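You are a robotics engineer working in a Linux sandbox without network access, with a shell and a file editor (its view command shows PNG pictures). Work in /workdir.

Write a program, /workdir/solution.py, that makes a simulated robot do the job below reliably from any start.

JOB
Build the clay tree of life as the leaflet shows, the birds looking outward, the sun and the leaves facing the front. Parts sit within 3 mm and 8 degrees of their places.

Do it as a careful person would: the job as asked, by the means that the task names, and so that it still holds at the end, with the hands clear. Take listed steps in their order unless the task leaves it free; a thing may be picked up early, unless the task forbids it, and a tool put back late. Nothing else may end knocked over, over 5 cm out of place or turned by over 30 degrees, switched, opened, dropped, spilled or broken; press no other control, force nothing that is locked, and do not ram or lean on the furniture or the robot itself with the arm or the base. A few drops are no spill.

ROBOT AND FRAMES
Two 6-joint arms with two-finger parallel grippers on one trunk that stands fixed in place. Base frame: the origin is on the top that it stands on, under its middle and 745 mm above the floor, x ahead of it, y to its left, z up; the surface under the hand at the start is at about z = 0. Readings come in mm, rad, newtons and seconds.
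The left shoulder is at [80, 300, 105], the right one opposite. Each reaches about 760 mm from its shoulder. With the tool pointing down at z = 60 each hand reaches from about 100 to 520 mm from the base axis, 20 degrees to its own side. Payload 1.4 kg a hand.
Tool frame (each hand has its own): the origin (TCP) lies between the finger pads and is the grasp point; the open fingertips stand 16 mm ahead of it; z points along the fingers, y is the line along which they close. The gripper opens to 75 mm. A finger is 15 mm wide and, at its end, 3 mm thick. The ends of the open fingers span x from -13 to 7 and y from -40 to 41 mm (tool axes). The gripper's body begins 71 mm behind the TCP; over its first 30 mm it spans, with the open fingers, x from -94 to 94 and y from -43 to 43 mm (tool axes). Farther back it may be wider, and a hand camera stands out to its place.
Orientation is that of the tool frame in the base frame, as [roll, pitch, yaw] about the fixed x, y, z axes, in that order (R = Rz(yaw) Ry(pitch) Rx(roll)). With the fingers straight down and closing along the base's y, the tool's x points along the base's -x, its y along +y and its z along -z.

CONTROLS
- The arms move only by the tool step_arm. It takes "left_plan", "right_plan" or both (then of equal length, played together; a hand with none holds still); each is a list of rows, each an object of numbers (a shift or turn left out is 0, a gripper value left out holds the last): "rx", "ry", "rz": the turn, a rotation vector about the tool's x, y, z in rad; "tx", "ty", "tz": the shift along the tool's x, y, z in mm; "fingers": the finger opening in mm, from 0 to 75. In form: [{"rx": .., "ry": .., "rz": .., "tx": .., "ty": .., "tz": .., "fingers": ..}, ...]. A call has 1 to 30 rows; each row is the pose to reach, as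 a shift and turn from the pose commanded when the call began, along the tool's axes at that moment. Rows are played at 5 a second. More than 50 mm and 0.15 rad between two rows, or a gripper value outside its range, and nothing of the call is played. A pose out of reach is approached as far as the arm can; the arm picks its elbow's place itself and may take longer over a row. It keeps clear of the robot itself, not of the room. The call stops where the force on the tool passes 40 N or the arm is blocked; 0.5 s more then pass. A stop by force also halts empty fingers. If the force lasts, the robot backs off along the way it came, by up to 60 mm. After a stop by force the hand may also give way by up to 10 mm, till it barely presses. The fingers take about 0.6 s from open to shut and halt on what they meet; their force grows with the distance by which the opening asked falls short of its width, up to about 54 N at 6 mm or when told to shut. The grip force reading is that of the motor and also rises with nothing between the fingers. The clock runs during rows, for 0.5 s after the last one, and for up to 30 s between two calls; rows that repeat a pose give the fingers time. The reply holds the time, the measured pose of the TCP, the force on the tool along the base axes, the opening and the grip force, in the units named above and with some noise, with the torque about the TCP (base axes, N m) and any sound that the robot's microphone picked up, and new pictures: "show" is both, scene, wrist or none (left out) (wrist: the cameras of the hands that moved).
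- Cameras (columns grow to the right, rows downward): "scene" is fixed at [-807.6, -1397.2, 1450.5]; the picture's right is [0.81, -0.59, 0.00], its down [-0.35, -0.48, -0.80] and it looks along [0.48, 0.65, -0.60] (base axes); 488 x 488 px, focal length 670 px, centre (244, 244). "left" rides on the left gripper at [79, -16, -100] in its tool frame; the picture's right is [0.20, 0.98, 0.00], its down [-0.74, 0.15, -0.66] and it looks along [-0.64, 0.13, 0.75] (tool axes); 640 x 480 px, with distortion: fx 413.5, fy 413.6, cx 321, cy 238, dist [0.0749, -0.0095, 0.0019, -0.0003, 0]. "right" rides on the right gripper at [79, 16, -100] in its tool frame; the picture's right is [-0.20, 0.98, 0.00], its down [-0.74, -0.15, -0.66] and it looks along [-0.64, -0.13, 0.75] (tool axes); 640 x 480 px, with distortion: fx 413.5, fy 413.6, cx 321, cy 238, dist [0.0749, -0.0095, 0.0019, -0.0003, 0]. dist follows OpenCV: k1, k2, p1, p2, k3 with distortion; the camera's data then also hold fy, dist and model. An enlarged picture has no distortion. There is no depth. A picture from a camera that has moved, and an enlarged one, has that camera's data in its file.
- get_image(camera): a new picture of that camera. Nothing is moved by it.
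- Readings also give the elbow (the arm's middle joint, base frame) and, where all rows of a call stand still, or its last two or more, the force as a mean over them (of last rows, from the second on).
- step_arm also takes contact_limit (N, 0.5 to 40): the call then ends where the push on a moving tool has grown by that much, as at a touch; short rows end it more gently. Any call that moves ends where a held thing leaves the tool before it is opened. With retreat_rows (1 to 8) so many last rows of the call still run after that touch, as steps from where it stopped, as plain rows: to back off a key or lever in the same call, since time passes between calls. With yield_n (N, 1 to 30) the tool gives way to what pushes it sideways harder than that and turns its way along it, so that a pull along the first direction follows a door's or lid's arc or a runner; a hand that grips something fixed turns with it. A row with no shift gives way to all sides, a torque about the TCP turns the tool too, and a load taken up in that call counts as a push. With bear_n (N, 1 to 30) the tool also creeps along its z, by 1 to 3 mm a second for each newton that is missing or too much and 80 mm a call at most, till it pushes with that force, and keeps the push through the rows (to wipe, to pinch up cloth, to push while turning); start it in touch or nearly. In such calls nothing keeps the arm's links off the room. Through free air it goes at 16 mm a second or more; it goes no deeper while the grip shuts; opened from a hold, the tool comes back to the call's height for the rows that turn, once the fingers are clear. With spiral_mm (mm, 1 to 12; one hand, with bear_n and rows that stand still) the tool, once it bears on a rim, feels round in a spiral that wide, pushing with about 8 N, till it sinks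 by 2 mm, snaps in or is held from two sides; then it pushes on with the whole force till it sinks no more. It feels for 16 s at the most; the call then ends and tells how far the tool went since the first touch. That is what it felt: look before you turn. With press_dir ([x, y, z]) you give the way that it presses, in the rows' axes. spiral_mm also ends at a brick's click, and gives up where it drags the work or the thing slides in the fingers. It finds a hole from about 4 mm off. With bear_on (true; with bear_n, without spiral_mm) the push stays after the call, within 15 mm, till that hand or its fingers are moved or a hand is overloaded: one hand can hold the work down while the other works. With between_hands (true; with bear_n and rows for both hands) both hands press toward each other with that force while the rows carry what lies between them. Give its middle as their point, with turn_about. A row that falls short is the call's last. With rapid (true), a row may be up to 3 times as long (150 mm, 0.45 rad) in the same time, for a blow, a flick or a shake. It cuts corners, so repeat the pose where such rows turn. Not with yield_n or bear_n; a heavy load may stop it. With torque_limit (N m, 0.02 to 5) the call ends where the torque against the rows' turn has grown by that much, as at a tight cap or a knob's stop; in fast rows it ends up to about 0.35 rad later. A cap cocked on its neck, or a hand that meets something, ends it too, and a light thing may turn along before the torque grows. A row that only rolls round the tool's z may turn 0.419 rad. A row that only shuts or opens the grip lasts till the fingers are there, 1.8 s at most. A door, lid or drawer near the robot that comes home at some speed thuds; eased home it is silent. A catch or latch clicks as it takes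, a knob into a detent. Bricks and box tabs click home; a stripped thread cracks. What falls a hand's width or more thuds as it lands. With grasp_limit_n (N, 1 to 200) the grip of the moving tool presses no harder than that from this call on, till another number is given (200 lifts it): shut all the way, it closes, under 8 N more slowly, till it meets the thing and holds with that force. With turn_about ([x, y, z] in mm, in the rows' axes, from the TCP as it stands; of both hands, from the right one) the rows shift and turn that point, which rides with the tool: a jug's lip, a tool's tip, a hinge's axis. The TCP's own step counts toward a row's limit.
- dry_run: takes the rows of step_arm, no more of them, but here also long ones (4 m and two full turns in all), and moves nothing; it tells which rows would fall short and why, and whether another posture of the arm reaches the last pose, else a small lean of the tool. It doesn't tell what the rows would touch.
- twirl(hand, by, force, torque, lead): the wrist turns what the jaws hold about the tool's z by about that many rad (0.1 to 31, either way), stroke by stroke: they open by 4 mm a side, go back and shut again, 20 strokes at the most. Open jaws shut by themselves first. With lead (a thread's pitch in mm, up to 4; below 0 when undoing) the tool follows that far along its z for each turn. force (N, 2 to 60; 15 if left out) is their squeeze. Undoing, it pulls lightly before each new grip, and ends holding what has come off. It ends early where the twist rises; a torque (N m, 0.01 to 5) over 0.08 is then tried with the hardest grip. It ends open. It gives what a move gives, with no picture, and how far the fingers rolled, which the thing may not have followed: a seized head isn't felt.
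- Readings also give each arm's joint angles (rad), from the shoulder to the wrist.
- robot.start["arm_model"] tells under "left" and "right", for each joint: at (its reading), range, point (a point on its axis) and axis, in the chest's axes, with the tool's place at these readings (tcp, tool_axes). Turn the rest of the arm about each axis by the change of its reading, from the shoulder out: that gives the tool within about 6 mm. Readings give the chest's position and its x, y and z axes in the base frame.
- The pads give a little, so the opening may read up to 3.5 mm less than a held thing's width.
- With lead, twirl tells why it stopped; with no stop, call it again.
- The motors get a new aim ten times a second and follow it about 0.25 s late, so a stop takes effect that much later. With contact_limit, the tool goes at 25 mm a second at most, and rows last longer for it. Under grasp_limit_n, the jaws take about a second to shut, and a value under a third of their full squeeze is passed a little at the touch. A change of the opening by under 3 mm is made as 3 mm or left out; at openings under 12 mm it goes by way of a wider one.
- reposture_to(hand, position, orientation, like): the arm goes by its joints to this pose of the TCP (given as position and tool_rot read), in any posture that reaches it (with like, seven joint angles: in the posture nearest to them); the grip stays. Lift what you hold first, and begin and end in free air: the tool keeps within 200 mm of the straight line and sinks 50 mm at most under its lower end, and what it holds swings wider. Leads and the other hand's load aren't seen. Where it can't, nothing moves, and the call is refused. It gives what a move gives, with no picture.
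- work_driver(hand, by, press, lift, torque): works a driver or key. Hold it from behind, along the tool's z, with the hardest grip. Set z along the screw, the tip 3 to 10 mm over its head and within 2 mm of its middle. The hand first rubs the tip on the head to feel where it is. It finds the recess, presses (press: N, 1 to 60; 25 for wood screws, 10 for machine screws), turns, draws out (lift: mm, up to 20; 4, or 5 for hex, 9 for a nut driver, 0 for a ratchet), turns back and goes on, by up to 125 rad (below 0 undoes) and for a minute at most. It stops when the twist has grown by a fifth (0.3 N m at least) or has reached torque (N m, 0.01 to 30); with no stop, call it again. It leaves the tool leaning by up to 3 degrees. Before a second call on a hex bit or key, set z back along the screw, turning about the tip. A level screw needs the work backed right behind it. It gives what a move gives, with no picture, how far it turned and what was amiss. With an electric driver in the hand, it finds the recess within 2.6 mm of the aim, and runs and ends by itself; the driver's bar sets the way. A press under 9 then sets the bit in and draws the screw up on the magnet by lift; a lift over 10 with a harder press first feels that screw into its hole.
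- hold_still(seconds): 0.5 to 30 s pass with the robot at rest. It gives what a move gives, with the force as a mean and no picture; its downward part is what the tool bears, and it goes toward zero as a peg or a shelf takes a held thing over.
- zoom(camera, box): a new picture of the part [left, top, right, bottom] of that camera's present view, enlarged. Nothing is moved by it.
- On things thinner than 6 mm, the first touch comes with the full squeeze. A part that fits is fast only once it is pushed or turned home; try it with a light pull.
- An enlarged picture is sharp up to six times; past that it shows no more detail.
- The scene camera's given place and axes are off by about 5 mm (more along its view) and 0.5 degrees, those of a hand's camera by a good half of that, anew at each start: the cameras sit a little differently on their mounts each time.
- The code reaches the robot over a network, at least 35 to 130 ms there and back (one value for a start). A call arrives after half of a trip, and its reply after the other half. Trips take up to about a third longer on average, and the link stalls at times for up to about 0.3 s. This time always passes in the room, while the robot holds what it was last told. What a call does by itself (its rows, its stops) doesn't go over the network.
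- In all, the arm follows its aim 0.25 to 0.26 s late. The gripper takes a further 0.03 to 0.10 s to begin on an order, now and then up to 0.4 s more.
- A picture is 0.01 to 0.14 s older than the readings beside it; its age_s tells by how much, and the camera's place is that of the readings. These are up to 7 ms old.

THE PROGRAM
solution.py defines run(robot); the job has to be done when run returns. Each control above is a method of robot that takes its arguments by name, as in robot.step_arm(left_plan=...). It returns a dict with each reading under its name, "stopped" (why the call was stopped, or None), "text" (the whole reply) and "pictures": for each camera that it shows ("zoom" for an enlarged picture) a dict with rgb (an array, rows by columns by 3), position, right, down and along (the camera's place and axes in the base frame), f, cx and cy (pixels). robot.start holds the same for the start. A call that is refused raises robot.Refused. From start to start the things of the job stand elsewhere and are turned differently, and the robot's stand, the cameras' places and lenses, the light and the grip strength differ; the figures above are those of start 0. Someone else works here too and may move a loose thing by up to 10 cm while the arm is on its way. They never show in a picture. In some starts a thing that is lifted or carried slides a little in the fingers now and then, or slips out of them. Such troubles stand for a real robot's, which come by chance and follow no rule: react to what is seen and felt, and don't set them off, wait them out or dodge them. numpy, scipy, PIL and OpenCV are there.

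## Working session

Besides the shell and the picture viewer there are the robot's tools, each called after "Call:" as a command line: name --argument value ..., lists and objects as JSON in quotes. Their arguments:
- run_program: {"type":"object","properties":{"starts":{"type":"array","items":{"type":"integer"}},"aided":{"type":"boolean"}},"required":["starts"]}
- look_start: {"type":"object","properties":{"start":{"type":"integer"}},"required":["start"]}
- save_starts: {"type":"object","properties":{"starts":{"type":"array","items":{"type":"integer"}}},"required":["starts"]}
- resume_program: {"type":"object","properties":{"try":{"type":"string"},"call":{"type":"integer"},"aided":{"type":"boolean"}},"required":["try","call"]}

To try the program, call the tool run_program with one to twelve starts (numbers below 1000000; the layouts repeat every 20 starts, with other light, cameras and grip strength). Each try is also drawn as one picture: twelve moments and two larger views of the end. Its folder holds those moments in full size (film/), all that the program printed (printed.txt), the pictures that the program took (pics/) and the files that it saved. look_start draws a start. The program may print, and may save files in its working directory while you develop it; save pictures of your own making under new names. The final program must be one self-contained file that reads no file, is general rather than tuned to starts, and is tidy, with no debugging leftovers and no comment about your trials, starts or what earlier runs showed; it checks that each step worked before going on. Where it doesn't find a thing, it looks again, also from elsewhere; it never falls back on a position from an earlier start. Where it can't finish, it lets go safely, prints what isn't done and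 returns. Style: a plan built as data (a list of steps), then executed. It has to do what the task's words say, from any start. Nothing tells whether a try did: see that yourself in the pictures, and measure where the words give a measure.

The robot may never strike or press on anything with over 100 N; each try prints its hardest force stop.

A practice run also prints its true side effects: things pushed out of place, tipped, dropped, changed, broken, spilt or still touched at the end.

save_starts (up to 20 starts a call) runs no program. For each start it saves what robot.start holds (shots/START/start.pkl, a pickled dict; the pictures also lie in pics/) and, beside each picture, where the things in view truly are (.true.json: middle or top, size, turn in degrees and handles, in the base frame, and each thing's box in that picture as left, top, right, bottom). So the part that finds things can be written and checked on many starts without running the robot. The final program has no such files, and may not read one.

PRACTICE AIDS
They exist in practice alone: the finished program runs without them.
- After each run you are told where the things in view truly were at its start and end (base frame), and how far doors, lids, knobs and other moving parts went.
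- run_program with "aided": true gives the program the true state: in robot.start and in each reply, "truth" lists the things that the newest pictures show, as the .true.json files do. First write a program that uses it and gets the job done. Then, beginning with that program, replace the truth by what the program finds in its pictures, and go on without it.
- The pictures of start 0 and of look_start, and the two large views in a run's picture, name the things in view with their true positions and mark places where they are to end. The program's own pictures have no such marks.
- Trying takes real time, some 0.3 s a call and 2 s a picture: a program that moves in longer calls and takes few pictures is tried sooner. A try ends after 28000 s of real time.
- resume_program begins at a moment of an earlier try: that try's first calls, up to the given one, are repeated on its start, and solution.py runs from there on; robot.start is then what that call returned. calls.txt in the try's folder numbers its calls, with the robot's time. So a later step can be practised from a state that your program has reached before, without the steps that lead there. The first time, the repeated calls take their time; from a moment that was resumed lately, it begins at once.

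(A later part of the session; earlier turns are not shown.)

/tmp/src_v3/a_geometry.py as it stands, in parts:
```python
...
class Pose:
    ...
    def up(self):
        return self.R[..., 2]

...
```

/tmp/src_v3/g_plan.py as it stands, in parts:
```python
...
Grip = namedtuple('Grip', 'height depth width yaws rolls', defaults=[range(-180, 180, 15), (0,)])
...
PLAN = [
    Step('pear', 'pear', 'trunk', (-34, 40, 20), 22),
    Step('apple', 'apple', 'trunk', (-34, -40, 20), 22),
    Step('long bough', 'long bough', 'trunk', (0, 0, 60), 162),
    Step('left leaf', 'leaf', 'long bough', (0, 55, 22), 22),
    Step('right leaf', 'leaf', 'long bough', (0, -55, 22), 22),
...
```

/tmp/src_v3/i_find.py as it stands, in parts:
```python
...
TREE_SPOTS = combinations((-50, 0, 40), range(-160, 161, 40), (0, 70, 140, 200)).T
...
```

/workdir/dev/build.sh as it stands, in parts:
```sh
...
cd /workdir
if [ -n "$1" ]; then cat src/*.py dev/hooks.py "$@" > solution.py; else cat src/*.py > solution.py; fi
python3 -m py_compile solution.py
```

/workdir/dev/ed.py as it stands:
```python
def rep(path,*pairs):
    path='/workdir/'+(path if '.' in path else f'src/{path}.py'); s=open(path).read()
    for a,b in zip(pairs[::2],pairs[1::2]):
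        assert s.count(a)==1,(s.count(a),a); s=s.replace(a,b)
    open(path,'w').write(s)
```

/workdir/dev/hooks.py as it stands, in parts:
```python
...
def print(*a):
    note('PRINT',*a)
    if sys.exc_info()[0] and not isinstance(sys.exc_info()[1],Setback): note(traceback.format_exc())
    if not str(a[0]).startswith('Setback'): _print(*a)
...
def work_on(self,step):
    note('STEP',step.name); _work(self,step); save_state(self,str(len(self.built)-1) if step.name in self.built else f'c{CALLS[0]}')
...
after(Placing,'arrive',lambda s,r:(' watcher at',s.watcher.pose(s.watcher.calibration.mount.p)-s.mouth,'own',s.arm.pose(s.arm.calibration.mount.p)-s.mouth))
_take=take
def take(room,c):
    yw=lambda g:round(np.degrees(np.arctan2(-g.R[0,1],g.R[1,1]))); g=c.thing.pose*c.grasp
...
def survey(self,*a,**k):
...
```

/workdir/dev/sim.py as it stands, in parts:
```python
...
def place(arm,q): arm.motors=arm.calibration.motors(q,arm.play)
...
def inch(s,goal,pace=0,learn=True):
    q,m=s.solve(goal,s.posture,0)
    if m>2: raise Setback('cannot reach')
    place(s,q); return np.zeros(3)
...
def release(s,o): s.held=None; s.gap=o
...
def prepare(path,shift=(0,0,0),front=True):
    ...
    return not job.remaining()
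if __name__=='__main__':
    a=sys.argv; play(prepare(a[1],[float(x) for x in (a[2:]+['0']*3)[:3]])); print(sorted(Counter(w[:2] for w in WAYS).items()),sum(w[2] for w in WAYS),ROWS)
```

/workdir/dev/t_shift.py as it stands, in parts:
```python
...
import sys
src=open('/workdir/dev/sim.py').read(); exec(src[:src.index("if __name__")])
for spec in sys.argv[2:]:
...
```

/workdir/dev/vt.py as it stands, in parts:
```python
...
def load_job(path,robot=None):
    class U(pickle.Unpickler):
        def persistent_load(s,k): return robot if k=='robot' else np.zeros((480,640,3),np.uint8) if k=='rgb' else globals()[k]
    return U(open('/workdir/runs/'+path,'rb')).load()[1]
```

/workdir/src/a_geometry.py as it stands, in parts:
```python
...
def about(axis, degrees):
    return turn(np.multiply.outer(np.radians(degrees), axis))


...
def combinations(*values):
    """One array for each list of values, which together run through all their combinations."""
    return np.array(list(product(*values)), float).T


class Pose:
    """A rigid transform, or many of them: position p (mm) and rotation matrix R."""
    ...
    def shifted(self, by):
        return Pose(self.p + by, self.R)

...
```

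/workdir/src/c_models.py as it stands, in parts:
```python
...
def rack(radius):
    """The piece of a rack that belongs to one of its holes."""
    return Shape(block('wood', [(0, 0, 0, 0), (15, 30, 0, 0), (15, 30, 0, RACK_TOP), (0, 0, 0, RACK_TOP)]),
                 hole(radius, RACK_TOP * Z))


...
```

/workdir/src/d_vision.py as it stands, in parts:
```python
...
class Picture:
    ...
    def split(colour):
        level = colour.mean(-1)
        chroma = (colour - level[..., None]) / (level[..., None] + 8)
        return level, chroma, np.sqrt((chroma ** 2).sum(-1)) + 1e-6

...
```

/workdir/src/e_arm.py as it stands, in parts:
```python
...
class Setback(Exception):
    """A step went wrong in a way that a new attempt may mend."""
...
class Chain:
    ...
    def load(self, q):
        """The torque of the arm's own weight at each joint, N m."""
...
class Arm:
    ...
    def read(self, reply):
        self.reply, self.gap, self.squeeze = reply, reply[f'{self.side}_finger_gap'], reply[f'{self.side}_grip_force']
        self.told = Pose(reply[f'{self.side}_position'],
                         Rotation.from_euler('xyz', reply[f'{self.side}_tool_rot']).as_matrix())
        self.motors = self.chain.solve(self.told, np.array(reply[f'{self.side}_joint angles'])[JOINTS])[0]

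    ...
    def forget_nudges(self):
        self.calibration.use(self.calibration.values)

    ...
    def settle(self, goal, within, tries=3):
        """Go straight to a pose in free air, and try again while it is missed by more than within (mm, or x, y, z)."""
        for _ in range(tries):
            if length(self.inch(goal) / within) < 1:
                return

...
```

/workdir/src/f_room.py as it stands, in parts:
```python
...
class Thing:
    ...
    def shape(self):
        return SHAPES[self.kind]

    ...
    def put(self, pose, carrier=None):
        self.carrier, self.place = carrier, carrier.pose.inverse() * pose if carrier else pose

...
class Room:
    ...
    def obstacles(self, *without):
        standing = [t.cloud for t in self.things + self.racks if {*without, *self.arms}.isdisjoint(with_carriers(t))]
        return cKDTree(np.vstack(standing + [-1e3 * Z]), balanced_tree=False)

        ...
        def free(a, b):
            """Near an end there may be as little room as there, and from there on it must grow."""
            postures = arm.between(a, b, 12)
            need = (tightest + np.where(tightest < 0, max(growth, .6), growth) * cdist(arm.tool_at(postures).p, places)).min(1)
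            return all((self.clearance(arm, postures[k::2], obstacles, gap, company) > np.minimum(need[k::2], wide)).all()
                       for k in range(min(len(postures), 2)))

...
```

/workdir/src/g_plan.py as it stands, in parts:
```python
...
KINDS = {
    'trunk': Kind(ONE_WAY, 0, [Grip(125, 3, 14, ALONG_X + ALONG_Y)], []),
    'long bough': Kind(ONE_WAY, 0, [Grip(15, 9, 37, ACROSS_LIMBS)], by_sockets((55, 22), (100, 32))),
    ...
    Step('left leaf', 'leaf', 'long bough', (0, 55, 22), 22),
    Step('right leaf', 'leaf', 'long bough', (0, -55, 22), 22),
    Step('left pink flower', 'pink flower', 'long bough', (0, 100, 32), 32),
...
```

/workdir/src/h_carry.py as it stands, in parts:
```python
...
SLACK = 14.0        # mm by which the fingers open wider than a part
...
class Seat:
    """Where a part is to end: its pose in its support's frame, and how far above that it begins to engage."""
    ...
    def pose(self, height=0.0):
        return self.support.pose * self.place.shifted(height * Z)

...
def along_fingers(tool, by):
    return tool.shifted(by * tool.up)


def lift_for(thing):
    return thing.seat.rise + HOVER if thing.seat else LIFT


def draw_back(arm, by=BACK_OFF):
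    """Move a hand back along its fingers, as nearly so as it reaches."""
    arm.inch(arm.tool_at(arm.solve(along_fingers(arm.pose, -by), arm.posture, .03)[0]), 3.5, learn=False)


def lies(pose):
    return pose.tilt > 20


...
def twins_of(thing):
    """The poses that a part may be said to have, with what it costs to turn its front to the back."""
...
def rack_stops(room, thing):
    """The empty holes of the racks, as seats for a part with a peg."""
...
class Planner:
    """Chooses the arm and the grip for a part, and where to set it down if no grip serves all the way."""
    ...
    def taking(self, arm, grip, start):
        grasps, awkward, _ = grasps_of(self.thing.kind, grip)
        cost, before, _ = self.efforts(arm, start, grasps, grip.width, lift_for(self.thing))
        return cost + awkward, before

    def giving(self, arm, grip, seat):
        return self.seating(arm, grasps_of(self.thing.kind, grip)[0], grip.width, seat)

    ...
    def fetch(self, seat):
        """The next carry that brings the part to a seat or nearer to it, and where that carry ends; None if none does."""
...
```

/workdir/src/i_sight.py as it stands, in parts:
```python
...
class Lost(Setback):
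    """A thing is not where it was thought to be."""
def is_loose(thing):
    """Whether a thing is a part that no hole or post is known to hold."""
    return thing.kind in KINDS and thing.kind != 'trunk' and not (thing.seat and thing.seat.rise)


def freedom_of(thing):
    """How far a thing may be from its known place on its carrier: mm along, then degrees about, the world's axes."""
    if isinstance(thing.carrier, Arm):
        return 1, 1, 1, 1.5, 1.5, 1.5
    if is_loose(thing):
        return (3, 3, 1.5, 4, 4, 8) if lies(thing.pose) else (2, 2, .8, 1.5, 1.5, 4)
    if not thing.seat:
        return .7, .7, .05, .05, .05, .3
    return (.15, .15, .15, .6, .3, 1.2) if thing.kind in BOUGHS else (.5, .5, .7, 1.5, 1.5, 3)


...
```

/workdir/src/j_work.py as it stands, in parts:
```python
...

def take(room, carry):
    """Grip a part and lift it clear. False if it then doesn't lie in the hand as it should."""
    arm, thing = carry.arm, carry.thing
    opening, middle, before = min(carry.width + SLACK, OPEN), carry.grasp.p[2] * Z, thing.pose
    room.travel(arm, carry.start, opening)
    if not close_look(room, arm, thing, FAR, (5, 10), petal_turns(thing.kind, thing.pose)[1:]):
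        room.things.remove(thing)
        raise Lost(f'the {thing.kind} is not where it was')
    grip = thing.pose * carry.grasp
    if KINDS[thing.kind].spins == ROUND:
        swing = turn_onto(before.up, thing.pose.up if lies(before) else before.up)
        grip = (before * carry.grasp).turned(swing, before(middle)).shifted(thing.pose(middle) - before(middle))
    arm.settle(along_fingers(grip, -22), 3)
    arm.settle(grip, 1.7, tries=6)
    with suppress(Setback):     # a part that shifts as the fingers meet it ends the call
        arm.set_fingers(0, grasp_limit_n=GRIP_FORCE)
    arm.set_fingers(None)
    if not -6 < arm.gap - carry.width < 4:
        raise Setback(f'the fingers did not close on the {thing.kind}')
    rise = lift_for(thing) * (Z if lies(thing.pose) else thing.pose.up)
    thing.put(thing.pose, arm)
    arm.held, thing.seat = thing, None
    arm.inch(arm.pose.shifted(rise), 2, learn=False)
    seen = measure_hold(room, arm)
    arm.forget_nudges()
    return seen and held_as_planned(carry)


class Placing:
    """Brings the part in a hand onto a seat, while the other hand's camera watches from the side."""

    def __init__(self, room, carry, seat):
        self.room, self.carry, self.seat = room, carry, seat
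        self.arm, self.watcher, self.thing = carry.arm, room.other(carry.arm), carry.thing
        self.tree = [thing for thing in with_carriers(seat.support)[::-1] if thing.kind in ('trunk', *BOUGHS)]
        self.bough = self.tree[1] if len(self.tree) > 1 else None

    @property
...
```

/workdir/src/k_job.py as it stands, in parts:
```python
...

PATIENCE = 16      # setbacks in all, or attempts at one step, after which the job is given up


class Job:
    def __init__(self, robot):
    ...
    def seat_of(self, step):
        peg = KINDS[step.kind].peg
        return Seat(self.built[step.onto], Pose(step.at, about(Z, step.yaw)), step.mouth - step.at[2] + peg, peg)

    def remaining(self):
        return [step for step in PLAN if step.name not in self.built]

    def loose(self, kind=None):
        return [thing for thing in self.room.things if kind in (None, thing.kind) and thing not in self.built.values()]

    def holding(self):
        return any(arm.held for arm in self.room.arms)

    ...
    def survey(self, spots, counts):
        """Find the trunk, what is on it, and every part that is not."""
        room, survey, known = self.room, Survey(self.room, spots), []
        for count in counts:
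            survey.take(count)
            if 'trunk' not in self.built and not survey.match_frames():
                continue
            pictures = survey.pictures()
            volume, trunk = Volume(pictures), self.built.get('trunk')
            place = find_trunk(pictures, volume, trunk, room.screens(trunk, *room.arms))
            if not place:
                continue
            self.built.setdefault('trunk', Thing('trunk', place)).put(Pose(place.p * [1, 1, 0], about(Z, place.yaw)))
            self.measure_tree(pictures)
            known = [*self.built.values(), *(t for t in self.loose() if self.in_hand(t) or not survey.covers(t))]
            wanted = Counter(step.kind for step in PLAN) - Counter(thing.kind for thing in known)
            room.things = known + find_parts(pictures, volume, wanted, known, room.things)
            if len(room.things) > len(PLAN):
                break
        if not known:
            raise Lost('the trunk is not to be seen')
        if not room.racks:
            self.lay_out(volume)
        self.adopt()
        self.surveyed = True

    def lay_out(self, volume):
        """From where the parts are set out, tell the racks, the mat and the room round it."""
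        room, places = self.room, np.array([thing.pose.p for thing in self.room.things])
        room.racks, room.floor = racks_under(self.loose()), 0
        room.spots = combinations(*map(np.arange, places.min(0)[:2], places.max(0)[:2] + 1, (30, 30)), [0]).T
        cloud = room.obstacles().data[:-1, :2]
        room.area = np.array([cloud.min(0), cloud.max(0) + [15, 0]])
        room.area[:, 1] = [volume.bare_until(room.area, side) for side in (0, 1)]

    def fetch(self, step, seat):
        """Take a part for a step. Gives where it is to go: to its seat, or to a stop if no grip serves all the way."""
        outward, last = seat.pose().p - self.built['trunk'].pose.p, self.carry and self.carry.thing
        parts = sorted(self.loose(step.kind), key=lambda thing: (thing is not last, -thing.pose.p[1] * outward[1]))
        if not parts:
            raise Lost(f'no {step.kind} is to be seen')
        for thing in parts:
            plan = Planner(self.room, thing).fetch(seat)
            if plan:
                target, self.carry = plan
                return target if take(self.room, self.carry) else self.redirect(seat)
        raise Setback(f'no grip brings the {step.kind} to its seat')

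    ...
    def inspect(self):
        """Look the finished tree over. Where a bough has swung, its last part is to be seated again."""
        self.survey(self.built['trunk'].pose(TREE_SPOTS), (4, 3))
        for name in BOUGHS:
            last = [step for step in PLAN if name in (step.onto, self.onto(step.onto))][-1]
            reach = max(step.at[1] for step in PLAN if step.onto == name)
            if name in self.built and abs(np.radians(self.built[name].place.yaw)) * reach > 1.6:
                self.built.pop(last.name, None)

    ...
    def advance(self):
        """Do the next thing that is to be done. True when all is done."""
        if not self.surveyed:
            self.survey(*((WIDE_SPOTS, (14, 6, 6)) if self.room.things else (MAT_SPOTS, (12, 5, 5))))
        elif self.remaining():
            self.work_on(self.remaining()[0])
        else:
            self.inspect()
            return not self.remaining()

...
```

```bash
cd /workdir && cat > /tmp/t1.py <<'EOF'
src=open('/workdir/dev/sim.py').read(); exec(src[:src.index("if __name__")])
def virtual(job,upto):
    for st in PLAN:
        if st.name==upto: return job.seat_of(st),st
        seat=job.seat_of(st); t=sorted(job.loose(st.kind),key=lambda t:-t.pose.p[1]*(1 if 'right' not in st.name else -1))[0]
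        t.seat=seat; t.put(seat.pose(),seat.support); job.built[st.name]=t
def show(P,f,label):
    for arm in P.room.arms:
        for g in P.kind.grips:
            c,_=f(arm,g); yaw,pitch,roll=combinations(g.yaws,g.pitches,g.rolls)
            l=[(int(y),int(p),round(float(k),1)) for y,p,k in zip(yaw,pitch,c) if k<np.inf]
            if l: print('  ',label,arm.side,g.width,l)
job=prepare('019_start44/state_0.pkl',(0,25,0)); seat,st=virtual(job,'right leaf'); t=job.loose('leaf')[0]; P=Planner(job.room,t)
print(t.pose.p,t.pose.yaw)
show(P,lambda a,g:P.taking(a,g,t.pose),'take')
for s in rack_stops(job.room,t):
    print(s.pose().p,s.pose().yaw)
    if s.pose().p[1]<0: show(P,lambda a,g:P.giving(a,g,s),'give'); show(P,lambda a,g:P.taking(a,g,s.pose()),'retake')
EOF
dev/py /tmp/t1.py | cut -c1-200
```

```text
[ 225.8  -263.16   17.4 ] 0.4512455915808463
   take left 8 [(-90, 40, 1.1), (-90, 45, 2.4)]
   take right 8 [(-90, 0, 4.3), (-90, 5, 3.1), (-90, 10, 1.6), (-90, 15, 0.8), (-90, 20, 0.2), (-90, 25, 0.2), (90, 0, 2.7), (90, 5, 2.1), (90, 10, 2.7)]
   take right 22 [(0, 0, 3.6), (0, 5, 5.0)]
[ 225.8  -263.16   16.  ] 0.0
   give left 8 [(-90, 40, 2.6), (-90, 45, 3.6)]
   give right 8 [(-90, 0, 1.6), (-90, 5, 1.1), (-90, 10, 0.2), (-90, 15, 0.0), (-90, 20, 0.0), (-90, 25, 2.2), (90, 0, 0.0), (90, 5, 0.0), (90, 10, 1.4)]
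   give right 22 [(0, 0, 0.9), (0, 5, 2.8)]
   retake left 8 [(-90, 40, 1.2), (-90, 45, 2.6)]
   retake right 8 [(-90, 0, 4.4), (-90, 5, 3.2), (-90, 10, 1.8), (-90, 15, 0.8), (-90, 20, 0.2), (-90, 25, 0.2), (90, 0, 2.8), (90, 5, 2.1), (90, 10, 3.0)]
   retake right 22 [(0, 0, 3.7), (0, 5, 4.9)]
[ 225.8  -263.16   16.  ] 179.99999999999997
   give left 8 [(90, 40, 2.6), (90, 45, 3.6)]
   give right 8 [(-90, 0, 0.0), (-90, 5, 0.0), (-90, 10, 1.4), (90, 0, 1.6), (90, 5, 1.1), (90, 10, 0.2), (90, 15, 0.0), (90, 20, 0.0), (90, 25, 2.2)]
   give right 22 [(180, 0, 0.9), (180, 5, 2.8)]
   retake left 8 [(90, 40, 1.2), (90, 45, 2.6)]
   retake right 8 [(-90, 0, 2.8), (-90, 5, 2.1), (-90, 10, 3.0), (90, 0, 4.4), (90, 5, 3.2), (90, 10, 1.8), (90, 15, 0.8), (90, 20, 0.2), (90, 25, 0.2)]
   retake right 22 [(180, 0, 3.7), (180, 5, 4.9)]
[310.94 425.16  16.  ] 0.0
[310.94 425.16  16.  ] 180.0
[ 225.8  -263.16   16.  ] 90.00000000000001
   give left 22 [(180, 40, 3.7)]
   give right 8 [(-90, 0, 0.6), (-90, 5, 2.2)]
   give right 22 [(0, 0, 0.0), (0, 5, 1.3), (180, 0, 1.1), (180, 5, 0.6), (180, 10, 0.2), (180, 15, 0.0), (180, 20, 0.0), (180, 25, 2.2)]
   retake left 22 [(180, 40, 2.5)]
   retake right 8 [(-90, 0, 3.3), (-90, 5, 4.3)]
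   retake right 22 [(0, 0, 2.8), (0, 5, 3.6), (180, 0, 3.8), (180, 5, 2.7), (180, 10, 1.7), (180, 15, 0.8), (180, 20, 0.2), (180, 25, 0.2)]
[ 225.8  -263.16   16.  ] -90.00000000000001
   give left 22 [(0, 40, 3.7)]
   give right 8 [(90, 0, 0.6), (90, 5, 2.2)]
   give right 22 [(0, 0, 1.1), (0, 5, 0.6), (0, 10, 0.2), (0, 15, 0.0), (0, 20, 0.0), (0, 25, 2.2), (180, 0, 0.0), (180, 5, 1.3)]
   retake left 22 [(0, 40, 2.5)]
   retake right 8 [(90, 0, 3.3), (90, 5, 4.3)]
   retake right 22 [(0, 0, 3.8), (0, 5, 2.7), (0, 10, 1.7), (0, 15, 0.8), (0, 20, 0.2), (0, 25, 0.2), (180, 0, 2.8), (180, 5, 3.6)]
[310.94 425.16  16.  ] 90.0
[310.94 425.16  16.  ] -89.99999999999997
```

```bash
cd /workdir && cat >> /tmp/t1.py <<'EOF'
print('-----')
r=P.fetch(seat); print(r and (r[0].pose().p,r[0].pose().yaw,r[1].cost))
job=prepare('019_start44/state_0.pkl',(0,25,0))
for st in PLAN[:4]: job.work_on(st)
print(*OUT,sep='\n')
seat=job.seat_of(PLAN[4]); t=job.loose('leaf')[0]; P=Planner(job.room,t); print(t.pose.p,t.pose.yaw,seat.pose().p,seat.pose().yaw)
show(P,lambda a,g:P.taking(a,g,t.pose),'take'); show(P,lambda a,g:P.giving(a,g,seat),'give')
EOF
dev/py /tmp/t1.py | cut -c1-200 | sed -n '/-----/,$p'
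```

```text
-----
(array([ 225.8 , -263.16,   16.  ]), np.float64(179.99999999999997), np.float64(3.875823697216627))
pear          [311. 425.] left  yaw 97 -> -45 pitch 35 cost 6.9 tilt 0 watcher [-142. -214.  112.] angle 81
apple         [ 311. -264.] right yaw -61 -> 45 pitch 35 cost 8.3 tilt 1 watcher [-83. 243. 112.] angle 91
long bough    [440. 335.] left  yaw -75 -> -75 pitch 45 cost 5.8 tilt 0 watcher [-193. -170.  112.] angle 99
leaf          [ 226. -263.] left  yaw -90 -> -90 pitch 40 cost 5.4 tilt 0 watcher [-193. -170.  112.] angle 103
[310.88 308.72  17.35] -0.09971330853280488 [313.    85.56  82.  ] -0.04104475926456078
   give left 8 [(-90, 10, 2.4), (-90, 15, 2.0), (-90, 20, 2.0), (-90, 25, 2.1), (-90, 30, 3.2)]
   give left 22 [(0, 5, 2.4), (0, 10, 0.9), (0, 15, 0.8), (0, 20, 0.8), (0, 25, 0.9), (0, 30, 0.8), (0, 35, 0.8), (0, 40, 0.8), (0, 45, 0.8), (0, 50, 0.7), (0, 55, 0.6), (0, 60, 0.5), (0, 65, 0.5), (0
   give right 8 [(90, 20, 1.4), (90, 25, 0.2), (90, 30, 0.0), (90, 35, 0.0), (90, 40, 0.0), (90, 45, 0.0), (90, 50, 2.0), (90, 55, 2.0), (90, 60, 2.0), (90, 65, 2.0), (90, 70, 2.0), (90, 75, 3.2)]
   give right 22 [(0, 25, 0.9), (0, 30, 0.8), (0, 35, 0.8), (0, 40, 0.8), (0, 45, 0.8), (0, 50, 0.7), (0, 55, 0.6), (0, 60, 0.5), (0, 65, 2.9)]
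```

```bash
cd /workdir && cat > /tmp/t1.py <<'EOF'
exec(open('/workdir/dev/vt.py').read())
for s in (40,41,44,45,46,47,48,50,51):
    j=load_job(f'019_start{s}/state_0.pkl'); 
    print(s,j.built['trunk'].pose.p[:2].round(1),[(a.calibration.values*a.calibration.SPREAD)[18:21].round(1) for a in j.room.arms],j.room.area.ravel().round())
EOF
dev/py /tmp/t1.py
```

```text
40 [333.   95.6] [array([ 8.4, -2.7, -5.1]), array([ 7.3,  1.2, -1.6])] [ 229. -391.  495.  581.]
41 [346.8 165.1] [array([ 9.8,  3. , -1. ]), array([13.8, -2.7, -4.6])] [ 229. -395.  495.  582.]
44 [313.  115.6] [array([-7.1, 17.3, -2.4]), array([-13.5,  19.5,  -1.7])] [ 209. -373.  475.  589.]
45 [313.1 115.6] [array([-23.9,  11.6,  -0.3]), array([-19.3,  31.7,  -7. ])] [ 209. -375.  475.  588.]
46 [353.1  95.6] [array([20.7,  3.8, -9.1]), array([17.7, -3. , -0.9])] [ 249. -396.  515.  583.]
47 [333.   95.8] [array([-3.7,  0.7, -2.8]), array([-10.2,   1. ,  -3.8])] [ 229. -393.  495.  588.]
48 [353.   95.6] [array([14.4, -3. , -5.6]), array([12.2,  2.1, -5. ])] [ 248. -394.  514.  580.]
50 [313.1  95.6] [array([-10.4,   1.9,  -5. ]), array([-21.9,  -4.8,  -5.3])] [ 209. -394.  475.  581.]
51 [333.1  95.6] [array([10.4, -2.1, -1.8]), array([ 9.7,  0.9, -6.3])] [ 229. -395.  495.  583.]
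```

```bash
cd /workdir && cat > /tmp/e1.py <<'EOF'
from ed import rep
rep('g_plan',"Grip(125, 3, 14,","Grip(142, 3, 14,")
rep('j_work',
'''def take(room, carry):
    """Grip a part and lift it clear. False if it then doesn't lie in the hand as it should."""
''','''def grip(room, carry):
    """Find a part from close by, and close the fingers on it."""
''',
'''        room.things.remove(thing)
        raise Lost(f'the {thing.kind} is not where it was')
    grip = thing.pose * carry.grasp
''','''        if is_loose(thing):
            room.things.remove(thing)
        raise Lost(f'the {thing.kind} is not where it was')
    tool = thing.pose * carry.grasp
''',
'        grip = (before * carry.grasp)','        tool = (before * carry.grasp)',
'''along_fingers(grip, -22), 3)
    arm.settle(grip, 1.7''','''along_fingers(tool, -22), 3)
    arm.settle(tool, 1.7''',
'''    rise = lift_for(thing) * (Z if lies(thing.pose) else thing.pose.up)
    thing.put(thing.pose, arm)
    arm.held, thing.seat = thing, None
    arm.inch(arm.pose.shifted(rise), 2, learn=False)
''','''    thing.put(thing.pose, arm)
    arm.held = thing


def take(room, carry):
    """Grip a part and lift it clear. False if it then doesn't lie in the hand as it should."""
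    arm, thing = carry.arm, carry.thing
    grip(room, carry)
    rise, thing.seat = lift_for(thing) * (Z if lies(thing.pose) else thing.pose.up), None
    arm.inch(arm.pose.shifted(rise), 2, learn=False)
''',
'''class Placing:
''','''def shift_trunk(room, trunk, by):
    """Carry the trunk a little way by its post, only just clear of the mat."""
    carry = Planner(room, trunk).carry(trunk.pose, Seat(room.mat, trunk.pose.shifted(by), 0, 0))
    if not carry.arm:
        raise Setback('no hand reaches the trunk')
    grip(room, carry)
    arm, start, bias = carry.arm, carry.arm.pose, carry.arm.bias
    try:
        for way in (8 * Z, by + 8 * Z, by):
            arm.settle(start.shifted(way), 3)
    finally:
        trunk.put(flat(trunk.pose))
        arm.bias = bias
        arm.release(carry.width + 2 * SLACK)
    draw_back(arm)
    arm.forget_nudges()


class Placing:
''')
rep('h_carry','''def lies(pose):
''','''def flat(pose):
    return Pose(pose.p * [1, 1, 0], about(Z, pose.yaw))


def lies(pose):
''')
rep('k_job',".put(Pose(place.p * [1, 1, 0], about(Z, place.yaw)))",".put(flat(place))",
'''after which the job is given up
''','''after which the job is given up
DEPTHS = 292, 368  # mm ahead of the robot between which both hands reach all round the tree
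SPAN = 183         # mm that the tree needs between its post and the parts that are set out to its sides
''',
'''    def fetch(self, step, seat):''','''    def trunk_shift(self):
        """The shift that brings the trunk to where the tree can be built, if it stands elsewhere and its post is free."""
        rows, at = np.sort([rack.pose.p[1] for rack in self.room.racks]), self.built['trunk'].pose.p[:2]
        low, high = np.c_[DEPTHS, rows[np.diff(rows).argmax():][:2] + [SPAN, -SPAN]]
        if (np.clip(at, low, high) != at).any() and 'bead' not in self.built and not self.holding():
            return np.r_[np.clip(at, low + 25, high - 25) - at, 0]

    def fetch(self, step, seat):''',
'''        self.survey(self.built['trunk'].pose(TREE_SPOTS), (4, 3))
''','''        self.survey_tree()
''',
'''    def lay_out(self, volume):''','''    def survey_tree(self):
        self.survey(self.built['trunk'].pose(TREE_SPOTS), (4, 3))

    def lay_out(self, volume):''',
'''        elif self.remaining():
            self.work_on''','''        elif (shift := self.trunk_shift()) is not None:
            shift_trunk(self.room, self.built['trunk'], shift)
            self.survey_tree()
        elif self.remaining():
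            self.work_on''')
rep('dev/hooks.py','''_take=take
def take(room,c):''','''_take=grip
def grip(room,c):''')
EOF
dev/py /tmp/e1.py; grep -n "flat\b" src/*.py | grep -v "def flat" | cut -c1-110; grep "STATE" runs/019_start41/log.txt | head -3; grep -n "Setback\|STATE 0" runs/016_start22/log.txt runs/017_start29/log.txt | head
```

```text
src/d_vision.py:55:        flat = (np.asarray(uv, float) - self.centre) / self.focal
src/d_vision.py:56:        return np.concatenate([flat, np.ones_like(flat[..., :1])], -1)
src/d_vision.py:110:        flat = picture.pixels(local)
src/d_vision.py:111:        if (flat.min(0) > uv.max(0)).any() or (flat.max(0) < uv.min(0)).any():
src/d_vision.py:114:        corners = flat[shape.faces[front]]
src/d_vision.py:141:        flat = picture.pixels(local)
src/d_vision.py:142:        span = length(flat[:, 1] - flat[:, 0])
src/d_vision.py:143:        span *= (local[..., 2].min(1) > 20) & (flat.max(1) > 0).all(1) & (flat.min(1) < pi
src/d_vision.py:150:        self.normal = unit(flat[k, 1] - flat[k, 0]) @ [[0, -1], [1, 0]]
src/j_work.py:70:        trunk.put(flat(trunk.pose))
src/k_job.py:68:            self.built.setdefault('trunk', Thing('trunk', place)).put(flat(place))
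[60] STATE 0 call 60 real 384 cpu 39 {'reposture_to': 2, 'step_arm': 148, 'get_image': 31}
[74] STATE c74 call 74 real 466 cpu 43 {'reposture_to': 2, 'step_arm': 219, 'get_image': 32, 'zoom': 2}
[104] STATE 0 call 104 real 602 cpu 55 {'reposture_to': 2, 'step_arm': 329, 'get_image': 42, 'zoom': 2}
runs/016_start22/log.txt:81:[57] STATE 0 call 57 real 245 cpu 30 {'reposture_to': 2, 'step_arm': 141, 'get_image': 24}
runs/016_start22/log.txt:112:[71] PRINT Setback: the trunk is not where it was.
runs/016_start22/log.txt:204:[130] STATE 0 call 130 real 688 cpu 60 {'reposture_to': 2, 'step_arm': 524, 'get_image': 44, 'zoom': 5}
runs/016_start22/log.txt:208:[131] PRINT Setback: there is no place for the pear as it lies in the hand.
runs/016_start22/log.txt:217:[134] PRINT Setback: there is no place for the pear as it lies in the hand.
runs/016_start22/log.txt:226:[137] PRINT Setback: there is no place for the pear as it lies in the hand.
runs/016_start22/log.txt:235:[140] PRINT Setback: there is no place for the pear as it lies in the hand.
runs/016_start22/log.txt:244:[143] PRINT Setback: there is no place for the pear as it lies in the hand.
runs/016_start22/log.txt:253:[146] PRINT Setback: there is no place for the pear as it lies in the hand.
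runs/016_start22/log.txt:262:[149] PRINT Setback: there is no place for the pear as it lies in the hand.
```

```bash
cd /workdir && sed -i 's/flat(trunk.pose)/on_mat(trunk.pose)/; s/put(flat(place))/put(on_mat(place))/; s/^def flat(pose)/def on_mat(pose)/' src/*.py && cat dev/t_fallen.py dev/fallen.py; ls -la /tmp/found_*; sed -n 55,75p src/h_carry.py | head -5
```

```text
from fallen import *
import resource
ims=[]
for s in sys.argv[1:]:
    P,job,truth,d=load(s); t0=time.time(); vol=Volume(P); known=[t for t in job.room.things]
    wanted=Counter(st.kind for st in PLAN)-Counter(t.kind for t in known); print('start',s,dict(wanted),round(time.time()-t0)); out=[]
    for kind,n in wanted.items():
        t0=time.time(); F=find_parts(P,vol,{kind:n},known,[]); known+=F; out+=F
        c=(SHAPES[kind].points.min(0)+SHAPES[kind].points.max(0))/2; T=[x for x in truth if x[0]==kind]
        if len(F)<n: print('  MISSING',kind,[(x[1].round(),x[2]) for x in T],round(time.time()-t0))
        for f in F:
            v=best_views(P,f.shape,f.pose,4); sc=Fit(v,f.shape,f.pose,(.1,)*6,[(t.shape,t.pose) for t in known if t is not f],0).score
            x=min(T,key=lambda x:length(x[1]-f.pose(c)),default=None)
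            print(f'  {kind:14}',f.pose(c).round(),f'tilt {f.pose.tilt:.0f} score {sc:.2f}',*(('err',(f.pose(c)-x[1]).round(),'true tilt',x[2]) if x else ()),f'{time.time()-t0:.0f}s',flush=True)
            ims.append(draw(v[0],[(f.shape,f.pose)],(),f'{s} {kind} {sc:.2f}',size=185))
    pickle.dump([(t.kind,t.pose.p,t.pose.R) for t in out],open(f'/tmp/found_{s}.pkl','wb'))
mont(ims,1520,f'/tmp/f{sys.argv[1]}.png'); print('MB',resource.getrusage(0).ru_maxrss//1024)
from vt import *
def shape_of(n): return SHAPES[n] if isinstance(n,str) else hand_shape(n[1],n[2])
NAMES={'clay pear':'pear','clay apple':'apple','clay sun':'sun','clay leaf':'leaf','clay bird':'bird','trunk bead':'bead','candle holder':'holder','thin candle':'candle','pink clay flower':'pink flower','yellow clay flower':'yellow flower','tree trunk':'trunk'}
def load(s):
    d=pickle.load(open(f'/workdir/runs/018_start{s}/fallen.pkl','rb')); P=[]
    for e in d['pics']:
        p=Picture(e['rgb'],e['focal'],e['centre'],Pose(*e['cam'])); p.hands=[(shape_of(n),Pose(*q)) for n,q in e['hands']]; P.append(p)
    job=load_job(f'018_start{s}/state_end.pkl'); off=job.built['trunk'].pose.p-[332.5,95,9]
    truth=[(NAMES.get(t['name'],t['name']),np.array(t['centre'])+off,t['tilt']) for t in d['truth'] if NAMES.get(t['name'],t['name']) in KINDS]
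    return P,job,truth,d
def top_view(P,z=0,x=(60,760),y=(-620,640),k=1):
    X_,Y_=np.meshgrid(np.arange(x[1],x[0],-1/k),np.arange(y[1],y[0],-1/k),indexing='ij'); pts=np.stack([X_,Y_,0*X_+z],-1).reshape(-1,3)
    out=np.zeros((len(pts),3),np.uint8); best=np.zeros(len(pts))
    for p in P:
        w=p.shows(pts)*(p.camera.p[2]/length(pts-p.camera.p))**2*(p.camera.inverse()(pts)[:,2]>0); m=w>best; best[m]=w[m]
        u,v=p.project(pts[m]).astype(int).T; out[m]=p.rgb[v,u].clip(0,255)
    return out.reshape(*X_.shape,3)
if __name__=='__main__':
    ims=[]
    for s in sys.argv[1:]:
        P,job,truth,d=load(s); im=top_view(P); print(job.room.area,job.built['trunk'].pose.p)
        for x in range(100,760,100): cv2.putText(im,str(x),(0,760-x),0,.4,(255,255,0))
        for y in range(-600,640,100): cv2.putText(im,str(y),(640-y,695),0,.4,(255,255,0))
        ims.append(im)
    mont(ims,1262)
-rw-r--r-- 1 agent agent 1992 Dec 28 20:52 /tmp/found_11.pkl
-rw-r--r-- 1 agent agent 1992 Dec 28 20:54 /tmp/found_12.pkl
-rw-r--r-- 1 agent agent 1642 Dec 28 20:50 /tmp/found_13.pkl
-rw-r--r-- 1 agent agent 1983 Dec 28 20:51 /tmp/found_14.pkl
-rw-r--r-- 1 agent agent 1657 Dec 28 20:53 /tmp/found_15.pkl
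-rw-r--r-- 1 agent agent 1992 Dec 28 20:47 /tmp/found_7.pkl
-rw-r--r-- 1 agent agent 2159 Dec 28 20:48 /tmp/found_8.pkl
-rw-r--r-- 1 agent agent 1824 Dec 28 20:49 /tmp/found_9.pkl
def lies(pose):
    return pose.tilt > 20


@cache
```

```bash
cd /workdir && cat > dev/t_pick.py <<'EOF'
# offline: can the fallen parts of the drop runs be brought to their seats?  t_pick.py START... [kind=..]
import sys
src=open('/workdir/dev/sim.py').read(); exec(src[:src.index("if __name__")])
def virtual(job,upto):
    for st in PLAN:
        if st is upto: return
        seat=job.seat_of(st); t=sorted(job.loose(st.kind),key=lambda t:-t.pose.p[1]*(1 if 'right' not in st.name else -1))[0]
        t.seat=seat; t.put(seat.pose(),seat.support); job.built[st.name]=t
only=[a[5:] for a in sys.argv[1:] if a.startswith('kind=')]
for s in [a for a in sys.argv[1:] if a.isdigit()]:
    there=load_job(f'018_start{s}/state_end.pkl').built['trunk'].pose.p
    for kind,p,R in pickle.load(open(f'/tmp/found_{s}.pkl','rb')):
        if only and kind not in only: continue
        job=prepare('019_start44/state_0.pkl'); pose=Pose(p-there+job.built['trunk'].pose.p,R); OUT.clear(); t0=time.time()
        steps=[st for st in PLAN if st.kind==kind]; st=steps[-1] if pose.p[1]<115 else steps[0]; virtual(job,st)
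        t=sorted(job.loose(kind),key=lambda t:-t.pose.p[1]*(1 if 'right' not in st.name else -1))[0]; t.put(pose)
        for o in job.loose(kind):
            if o is not t: job.room.things.remove(o)
        res='LOOP'
        try:
            for _ in range(6):
                job.work_on(st)
                if st.name in job.built: res='ok'; break
        except Setback as e: res=f'FAIL {e}'
        print(s,f'{st.name:20}',(p-there+[332.5,95,0]).round(),f'tilt {pose.tilt:.0f}',res,[(l.split()[-1] if 0 else l.split('pitch ')[1].split(' tilt')[0]+(' '+l.split('STOP ')[1][:3] if 'STOP' in l else '')) for l in OUT],f'{time.time()-t0:.0f}s',flush=True)
EOF
(timeout 570 dev/py t_pick.py 7 8 9 11 > /tmp/s1.txt 2>&1 &
timeout 570 dev/py t_pick.py 12 13 14 15  > /tmp/s2.txt 2>&1; wait); cat /tmp/s1.txt /tmp/s2.txt | cut -c1-190
```

```text
7 apple                [ 329. -283.   17.] tilt 0 ok ['35 cost 7.2'] 3s
7 long bough           [410. 151.  23.] tilt 101 FAIL no grip brings the long bough to its seat [] 39s
7 left leaf            [366. 289.   7.] tilt 94 FAIL no grip brings the leaf to its seat [] 17s
7 right pink flower    [ 330. -168.   18.] tilt 0 ok ['25 cost 1.7'] 4s
7 left holder          [245. 289.  16.] tilt 0 ok ['25 cost 1.3'] 2s
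7 bead                 [396. 369.   0.] tilt 0 ok ['40 cost 3.9'] 2s
7 short bough          [ 368. -132.   -0.] tilt 0 ok ['30 cost 4.2'] 2s
7 sun                  [ 367. -330.    0.] tilt 0 ok ['5 cost 4.7 mat', '40 cost 2.8'] 8s
7 left yellow flower   [274. 380.  17.] tilt 46 ok ['40 cost 12.4'] 2s
7 left bird            [326. 252.   8.] tilt 68 FAIL no grip brings the bird to its seat [] 53s
7 left candle          [245. 463.  -1.] tilt 0 ok ['40 cost 3.8'] 5s
8 pear                 [194. 147.   8.] tilt 121 ok ['110 cost 6.4 mat', '55 cost 6.6'] 14s
8 apple                [335. -99.  24.] tilt 179 FAIL no grip brings the apple to its seat [] 120s
8 long bough           [502. 313.  24.] tilt 114 FAIL no grip brings the long bough to its seat [] 38s
8 left leaf            [330. 288.  17.] tilt 1 ok ['40 cost 3.4'] 2s
8 right pink flower    [ 329. -168.   17.] tilt 1 ok ['25 cost 1.7'] 4s
8 right holder         [ 330. -227.   16.] tilt 0 ok ['25 cost 1.8'] 4s
8 bead                 [374. 408.  -0.] tilt 0 ok ['25 cost 4.7'] 2s
8 short bough          [ 460. -260.   -0.] tilt 0 ok ['30 cost 7.2'] 2s
8 sun                  [ 383. -337.   23.] tilt 105 FAIL no grip brings the sun to its seat [] 38s
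8 left yellow flower   [246. 403.  18.] tilt 0 ok ['30 cost 3.9'] 3s
8 right bird           [ 285. -191.    7.] tilt 69 ok ['65 cost 8.0'] 1s
8 left candle          [217. 261.  -0.] tilt 91 FAIL no grip brings the candle to its seat [] 79s
9 long bough           [446. 243.   0.] tilt 0 ok ['45 cost 4.4'] 2s
9 left leaf            [327. 218.   7.] tilt 95 FAIL no grip brings the leaf to its seat [] 16s
9 right pink flower    [ 330. -168.   17.] tilt 1 ok ['25 cost 1.7'] 4s
9 left holder          [245. 287.  16.] tilt 0 ok ['25 cost 1.3'] 4s
9 bead                 [392. 189.   0.] tilt 0 ok ['15 cost 7.4'] 2s
9 short bough          [426.  84.  24.] tilt 88 FAIL no grip brings the short bough to its seat [] 45s
9 sun                  [ 410. -231.   23.] tilt 106 FAIL no grip brings the sun to its seat [] 39s
12 pear                 [283. 352.  18.] tilt 123 FAIL no grip brings the pear to its seat [] 36s
12 apple                [ 438. -258.    3.] tilt 39 ok ['0 cost 9.7'] 4s
12 long bough           [503. 321.  23.] tilt 111 FAIL no grip brings the long bough to its seat [] 39s
12 left leaf            [325. 225.   7.] tilt 95 FAIL no grip brings the leaf to its seat [] 17s
12 left pink flower     [282. 324.   8.] tilt 68 FAIL no grip brings the pink flower to its seat [] 35s
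12 right holder         [ 289. -232.   17.] tilt 76 ok ['55 cost 5.1'] 2s
12 bead                 [331. 462.  -0.] tilt 0 ok ['35 cost 4.9'] 2s
12 short bough          [390. -84.   1.] tilt 3 ok ['0 cost 3.0 mat', '30 cost 3.4'] 28s
12 sun                  [ 399. -194.   22.] tilt 105 FAIL no grip brings the sun to its seat [] 39s
12 right yellow flower  [317. -74.   7.] tilt 69 ok ['100 cost 14.6 mat', '20 cost 8.4 peg', '30 cost 2.7'] 173s
12 left candle          [270. 454.  -1.] tilt 0 ok ['40 cost 3.6'] 5s
13 apple                [ 397. -272.   24.] tilt 179 FAIL no grip brings the apple to its seat [] 102s
13 long bough           [434. 169.  22.] tilt 101 FAIL no grip brings the long bough to its seat [] 40s
13 left leaf            [330. 288.  17.] tilt 1 ok ['40 cost 3.2'] 2s
13 left holder          [280. 272.  14.] tilt 0 ok ['35 cost 2.0'] 3s
13 bead                 [407. 267.  18.] tilt 89 ok ['65 cost 5.1'] 3s
```

```bash
cd /workdir
cat > dev/t_take.py <<'EOF'
import sys
src=open('/workdir/dev/t_pick.py').read(); exec(src[:src.index("for s in [a")])
def cases(starts):
  for s in starts:
    there=load_job(f'018_start{s}/state_end.pkl').built['trunk'].pose.p
    for kind,p,R in pickle.load(open(f'/tmp/found_{s}.pkl','rb')):
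        if only and kind not in only or Pose(p,R).tilt<20: continue
        job=prepare('019_start44/state_0.pkl'); pose=Pose(p-there+job.built['trunk'].pose.p,R)
        steps=[st for st in PLAN if st.kind==kind]; st=steps[-1] if pose.p[1]<115 else steps[0]; virtual(job,st)
        t=sorted(job.loose(kind),key=lambda t:-t.pose.p[1]*(1 if 'right' not in st.name else -1))[0]; t.put(pose)
        yield s,job,st,t,(p-there+[332.5,95,0]).round()
def summary(g,c):
    yaw,pitch,roll=combinations(g.yaws,g.pitches,g.rolls); k=c<np.inf
    return f'{k.sum()}'+(f'(p{pitch[k].min():.0f}..{pitch[k].max():.0f})' if k.any() else '')
if __name__=='__main__':
  for s,job,st,t,at in cases([a for a in sys.argv[1:] if a.isdigit()]):
    P=Planner(job.room,t); seat=job.seat_of(st)
    print(s,st.name,at,f'tilt {t.pose.tilt:.0f} up',t.pose.up[:2].round(1),'low %.1f'%t.pose(t.shape.points)[:,2].min(),'near %.0f'%P.obstacles.query(t.cloud)[0].min(),
      'take',[' '.join(summary(g,P.taking(a,g,tw)[0]) for g in P.kind.lying_grips for tw,_ in twins_of(t)) for a in job.room.arms],
      'give',[' '.join(summary(g,P.giving(a,g,seat)[0]) for g in P.kind.lying_grips) for a in job.room.arms],flush=True)
EOF
timeout 500 dev/py t_take.py 7 8 9 11 12 13 14 15 | cut -c1-230
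```

```text
7 long bough [410. 151.  23.] tilt 101 up [0.9 0.3] low -0.2 near 23 take ['5(p0..0) 2(p0..0) 2(p0..0) 5(p0..0) 5(p0..0) 2(p0..0) 2(p0..0) 5(p0..0)', '0 0 0 0 0 0 0 0'] give ['0 0 0 0', '0 0 1(p0..0) 0']
7 left leaf [366. 289.   7.] tilt 94 up [1.  0.2] low -0.1 near 7 take ['0 0 0 0', '0 0 0 0'] give ['17(p5..85) 14(p-20..70)', '4(p-30..55) 1(p30..30)']
7 left yellow flower [274. 380.  17.] tilt 46 up [-0.7  0. ] low 5.8 near 2 take ['3(p-60..-40)', '0'] give ['34(p-50..75)', '0']
7 left bird [326. 252.   8.] tilt 68 up [0.7 0.6] low -0.3 near 1 take ['0 0', '0 0'] give ['41(p25..95) 13(p-60..55)', '0 4(p45..60)']
8 pear [194. 147.   8.] tilt 121 up [0.4 0.8] low -11.4 near 66 take ['12(p-150..130)', '4(p130..160)'] give ['53(p-40..55)', '5(p-10..55)']
8 apple [335. -99.  24.] tilt 179 up [0. 0.] low -4.3 near 26 take ['49(p-170..180)', '90(p-170..180)'] give ['38(p-40..55)', '48(p-40..55)']
8 long bough [502. 313.  24.] tilt 114 up [ 0.9 -0.1] low -8.1 near 30 take ['0 0 0 0 0 0 0 0', '0 0 0 0 0 0 0 0'] give ['0 0 0 0', '0 0 1(p0..0) 0']
8 sun [ 383. -337.   23.] tilt 105 up [ 0.9 -0.4] low 0.5 near 39 take ['0 0', '2(p130..140) 2(p130..140)'] give ['48(p-50..95)', '15(p-40..70)']
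8 right bird [ 285. -191.    7.] tilt 69 up [0.8 0.4] low -0.9 near 2 take ['7(p-80..85) 0', '5(p65..85) 0'] give ['22(p30..100) 13(p20..60)', '17(p30..80) 41(p20..100)']
8 left candle [217. 261.  -0.] tilt 91 up [-0.  1.] low -8.5 near 6 take ['0', '0'] give ['91(p-80..90)', '1(p65..65)']
9 left leaf [327. 218.   7.] tilt 95 up [ 0.5 -0.9] low -0.8 near 26 take ['0 0 0 0', '0 0 0 0'] give ['17(p5..85) 14(p-20..70)', '4(p-30..55) 1(p30..30)']
9 short bough [426.  84.  24.] tilt 88 up [ 0.1 -1. ] low -9.2 near 0 take ['0 0 0 0 0 0 0 0', '0 0 0 0 0 0 0 0'] give ['0 2(p0..0) 1(p0..0) 5(p0..0)', '0 1(p0..0) 2(p0..0) 4(p0..0)']
9 sun [ 410. -231.   23.] tilt 106 up [0.9 0.2] low -0.0 near 4 take ['0 0', '18(p100..140) 18(p100..140)'] give ['48(p-50..95)', '15(p-40..70)']
9 left yellow flower [306. 351.   8.] tilt 68 up [-0.3  0.9] low -0.2 near 0 take ['0', '0'] give ['34(p-50..75)', '0']
9 right bird [ 285. -142.    7.] tilt 79 up [-0.6 -0.8] low -2.2 near 0 take ['0 0', '0 0'] give ['22(p30..100) 13(p20..60)', '17(p30..80) 41(p20..100)']
9 right candle [ 217. -160.   -1.] tilt 90 up [-0. -1.] low -7.8 near 6 take ['0', '0'] give ['27(p-40..100)', '125(p-70..95)']
11 pear [406. 280.  18.] tilt 122 up [-0.7 -0.4] low -2.0 near 33 take ['6(p-130..-80)', '0'] give ['53(p-40..55)', '5(p-10..55)']
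11 apple [ 440. -270.   22.] tilt 125 up [-0.3 -0.8] low 0.6 near 0 take ['0', '0'] give ['38(p-40..55)', '48(p-40..55)']
11 long bough [447. 191.  24.] tilt 105 up [0.9 0.2] low -3.9 near 2 take ['3(p0..0) 0 0 3(p0..0) 0 0 0 0', '0 0 0 0 0 0 0 0'] give ['0 0 0 0', '0 0 1(p0..0) 0']
11 left leaf [315. 229.   7.] tilt 95 up [-1.  -0.2] low -0.5 near 24 take ['0 0 0 0', '0 0 0 0'] give ['17(p5..85) 14(p-20..70)', '4(p-30..55) 1(p30..30)']
11 short bough [ 503. -259.   27.] tilt 121 up [ 0.9 -0. ] low -6.7 near 28 take ['0 0 0 0 0 0 0 0', '0 0 0 0 0 0 0 0'] give ['0 2(p0..0) 1(p0..0) 5(p0..0)', '0 1(p0..0) 2(p0..0) 4(p0..0)']
11 sun [ 393. -181.   23.] tilt 105 up [ 0.9 -0.2] low 0.2 near 38 take ['0 0', '18(p95..140) 18(p95..140)'] give ['48(p-50..95)', '15(p-40..70)']
11 right yellow flower [ 292. -105.    8.] tilt 68 up [-0.4 -0.8] low -0.4 near 16 take ['0', '3(p-40..-20)'] give ['9(p20..35)', '46(p25..80)']
12 pear [283. 352.  18.] tilt 123 up [0.4 0.8] low -2.4 near 14 take ['0', '0'] give ['53(p-40..55)', '5(p-10..55)']
12 apple [ 438. -258.    3.] tilt 39 up [-0.6  0.2] low -8.9 near 0 take ['0', '12(p-30..5)'] give ['38(p-40..55)', '48(p-40..55)']
12 long bough [503. 321.  23.] tilt 111 up [ 0.9 -0.1] low -7.4 near 31 take ['0 0 0 0 0 0 0 0', '0 0 0 0 0 0 0 0'] give ['0 0 0 0', '0 0 1(p0..0) 0']
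12 left leaf [325. 225.   7.] tilt 95 up [-0.8  0.6] low -6.3 near 14 take ['0 0 0 0', '0 0 0 0'] give ['17(p5..85) 14(p-20..70)', '4(p-30..55) 1(p30..30)']
12 left pink flower [282. 324.   8.] tilt 68 up [0.9 0.1] low -0.0 near 3 take ['0', '0'] give ['151(p-60..80)', '29(p35..75)']
12 right holder [ 289. -232.   17.] tilt 76 up [0.3 0.9] low 2.3 near 7 take ['0 0', '10(p55..100) 0'] give ['95(p-40..95) 82(p-50..75)', '141(p-70..95) 143(p-80..90)']
12 sun [ 399. -194.   22.] tilt 105 up [-0.1  1. ] low -0.3 near 18 take ['1(p-60..-60) 1(p-60..-60)', '32(p-140..150) 32(p-140..150)'] give ['48(p-50..95)', '15(p-40..70)']
12 right yellow flower [317. -74.   7.] tilt 69 up [0.9 0.2] low -1.2 near 52 take ['1(p-100..-100)', '0'] give ['9(p20..35)', '46(p25..80)']
13 apple [ 397. -272.   24.] tilt 179 up [0. 0.] low -3.9 near 33 take ['0', '60(p-170..180)'] give ['38(p-40..55)', '48(p-40..55)']
13 long bough [434. 169.  22.] tilt 101 up [ 1. -0.] low -0.4 near 2 take ['1(p0..0) 2(p0..0) 2(p0..0) 1(p0..0) 0 1(p0..0) 1(p0..0) 0', '0 1(p0..0) 1(p0..0) 0 0 1(p0..0) 1(p0..0) 0'] give ['0 0 0 0', '0 0 1(p0..0) 0']
13 bead [407. 267.  18.] tilt 89 up [-0.2  1. ] low -3.2 near 35 take ['16(p-120..115) 19(p-100..130)', '0 0'] give ['97(p-70..85)', '45(p-40..70)']
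13 short bough [239.  -2.  26.] tilt 114 up [-0.8 -0.3] low -8.2 near 22 take ['3(p0..0) 3(p0..0) 3(p0..0) 3(p0..0) 1(p0..0) 0 0 1(p0..0)', '3(p0..0) 1(p0..0) 1(p0..0) 3(p0..0) 0 0 0 1(p0..0)'] give ['0 2(p0..0) 1(p0..0) 5(p0..0)'
13 right bird [ 286. -148.    7.] tilt 79 up [-0.9  0.4] low -3.1 near 1 take ['0 0', '0 0'] give ['22(p30..100) 13(p20..60)', '17(p30..80) 41(p20..100)']
14 pear [310. 235.  18.] tilt 119 up [-0.6  0.6] low -0.9 near 9 take ['0', '0'] give ['53(p-40..55)', '5(p-10..55)']
14 apple [ 447. -237.   13.] tilt 91 up [-0.4 -0.9] low -0.5 near 1 take ['0', '0'] give ['38(p-40..55)', '48(p-40..55)']
14 long bough [459. 281.  19.] tilt 91 up [-1.  -0.1] low -1.8 near 3 take ['7(p0..0) 9(p0..0) 9(p0..0) 7(p0..0) 4(p0..0) 6(p0..0) 7(p0..0) 4(p0..0)', '0 0 0 0 1(p0..0) 0 0 1(p0..0)'] give ['0 0 0 0', '0 0 1(p0..0) 0']
14 left leaf [344. 197.   6.] tilt 95 up [-0.4 -0.9] low -1.4 near 5 take ['0 0 0 0', '0 0 0 0'] give ['17(p5..85) 14(p-20..70)', '4(p-30..55) 1(p30..30)']
14 bead [429. 268.  18.] tilt 90 up [-0.9  0.4] low -3.2 near 32 take ['3(p-90..-70) 6(p85..110)', '0 0'] give ['97(p-70..85)', '45(p-40..70)']
14 sun [ 408. -336.   23.] tilt 106 up [ 1.  -0.1] low -0.5 near 47 take ['0 0', '7(p105..150) 7(p105..150)'] give ['48(p-50..95)', '15(p-40..70)']
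14 right bird [ 240. -107.    7.] tilt 80 up [-0.9  0.4] low -2.0 near 23 take ['2(p-70..-70) 0', '19(p-110..100) 0'] give ['22(p30..100) 13(p20..60)', '17(p30..80) 41(p20..100)']
15 long bough [513. 329.  19.] tilt 107 up [ 0.9 -0.2] low -8.4 near 42 take ['0 0 0 0 0 0 0 0', '0 0 0 0 0 0 0 0'] give ['0 0 0 0', '0 0 1(p0..0) 0']
15 right pink flower [ 329. -134.    7.] tilt 67 up [-0.9  0.1] low -1.1 near 1 take ['0', '0'] give ['103(p-40..90)', '129(p-40..85)']
15 sun [ 389. -283.   24.] tilt 106 up [0.5 0.8] low 0.0 near 14 take ['0 0', '18(p-120..120) 18(p-120..120)'] give ['48(p-50..95)', '15(p-40..70)']
```

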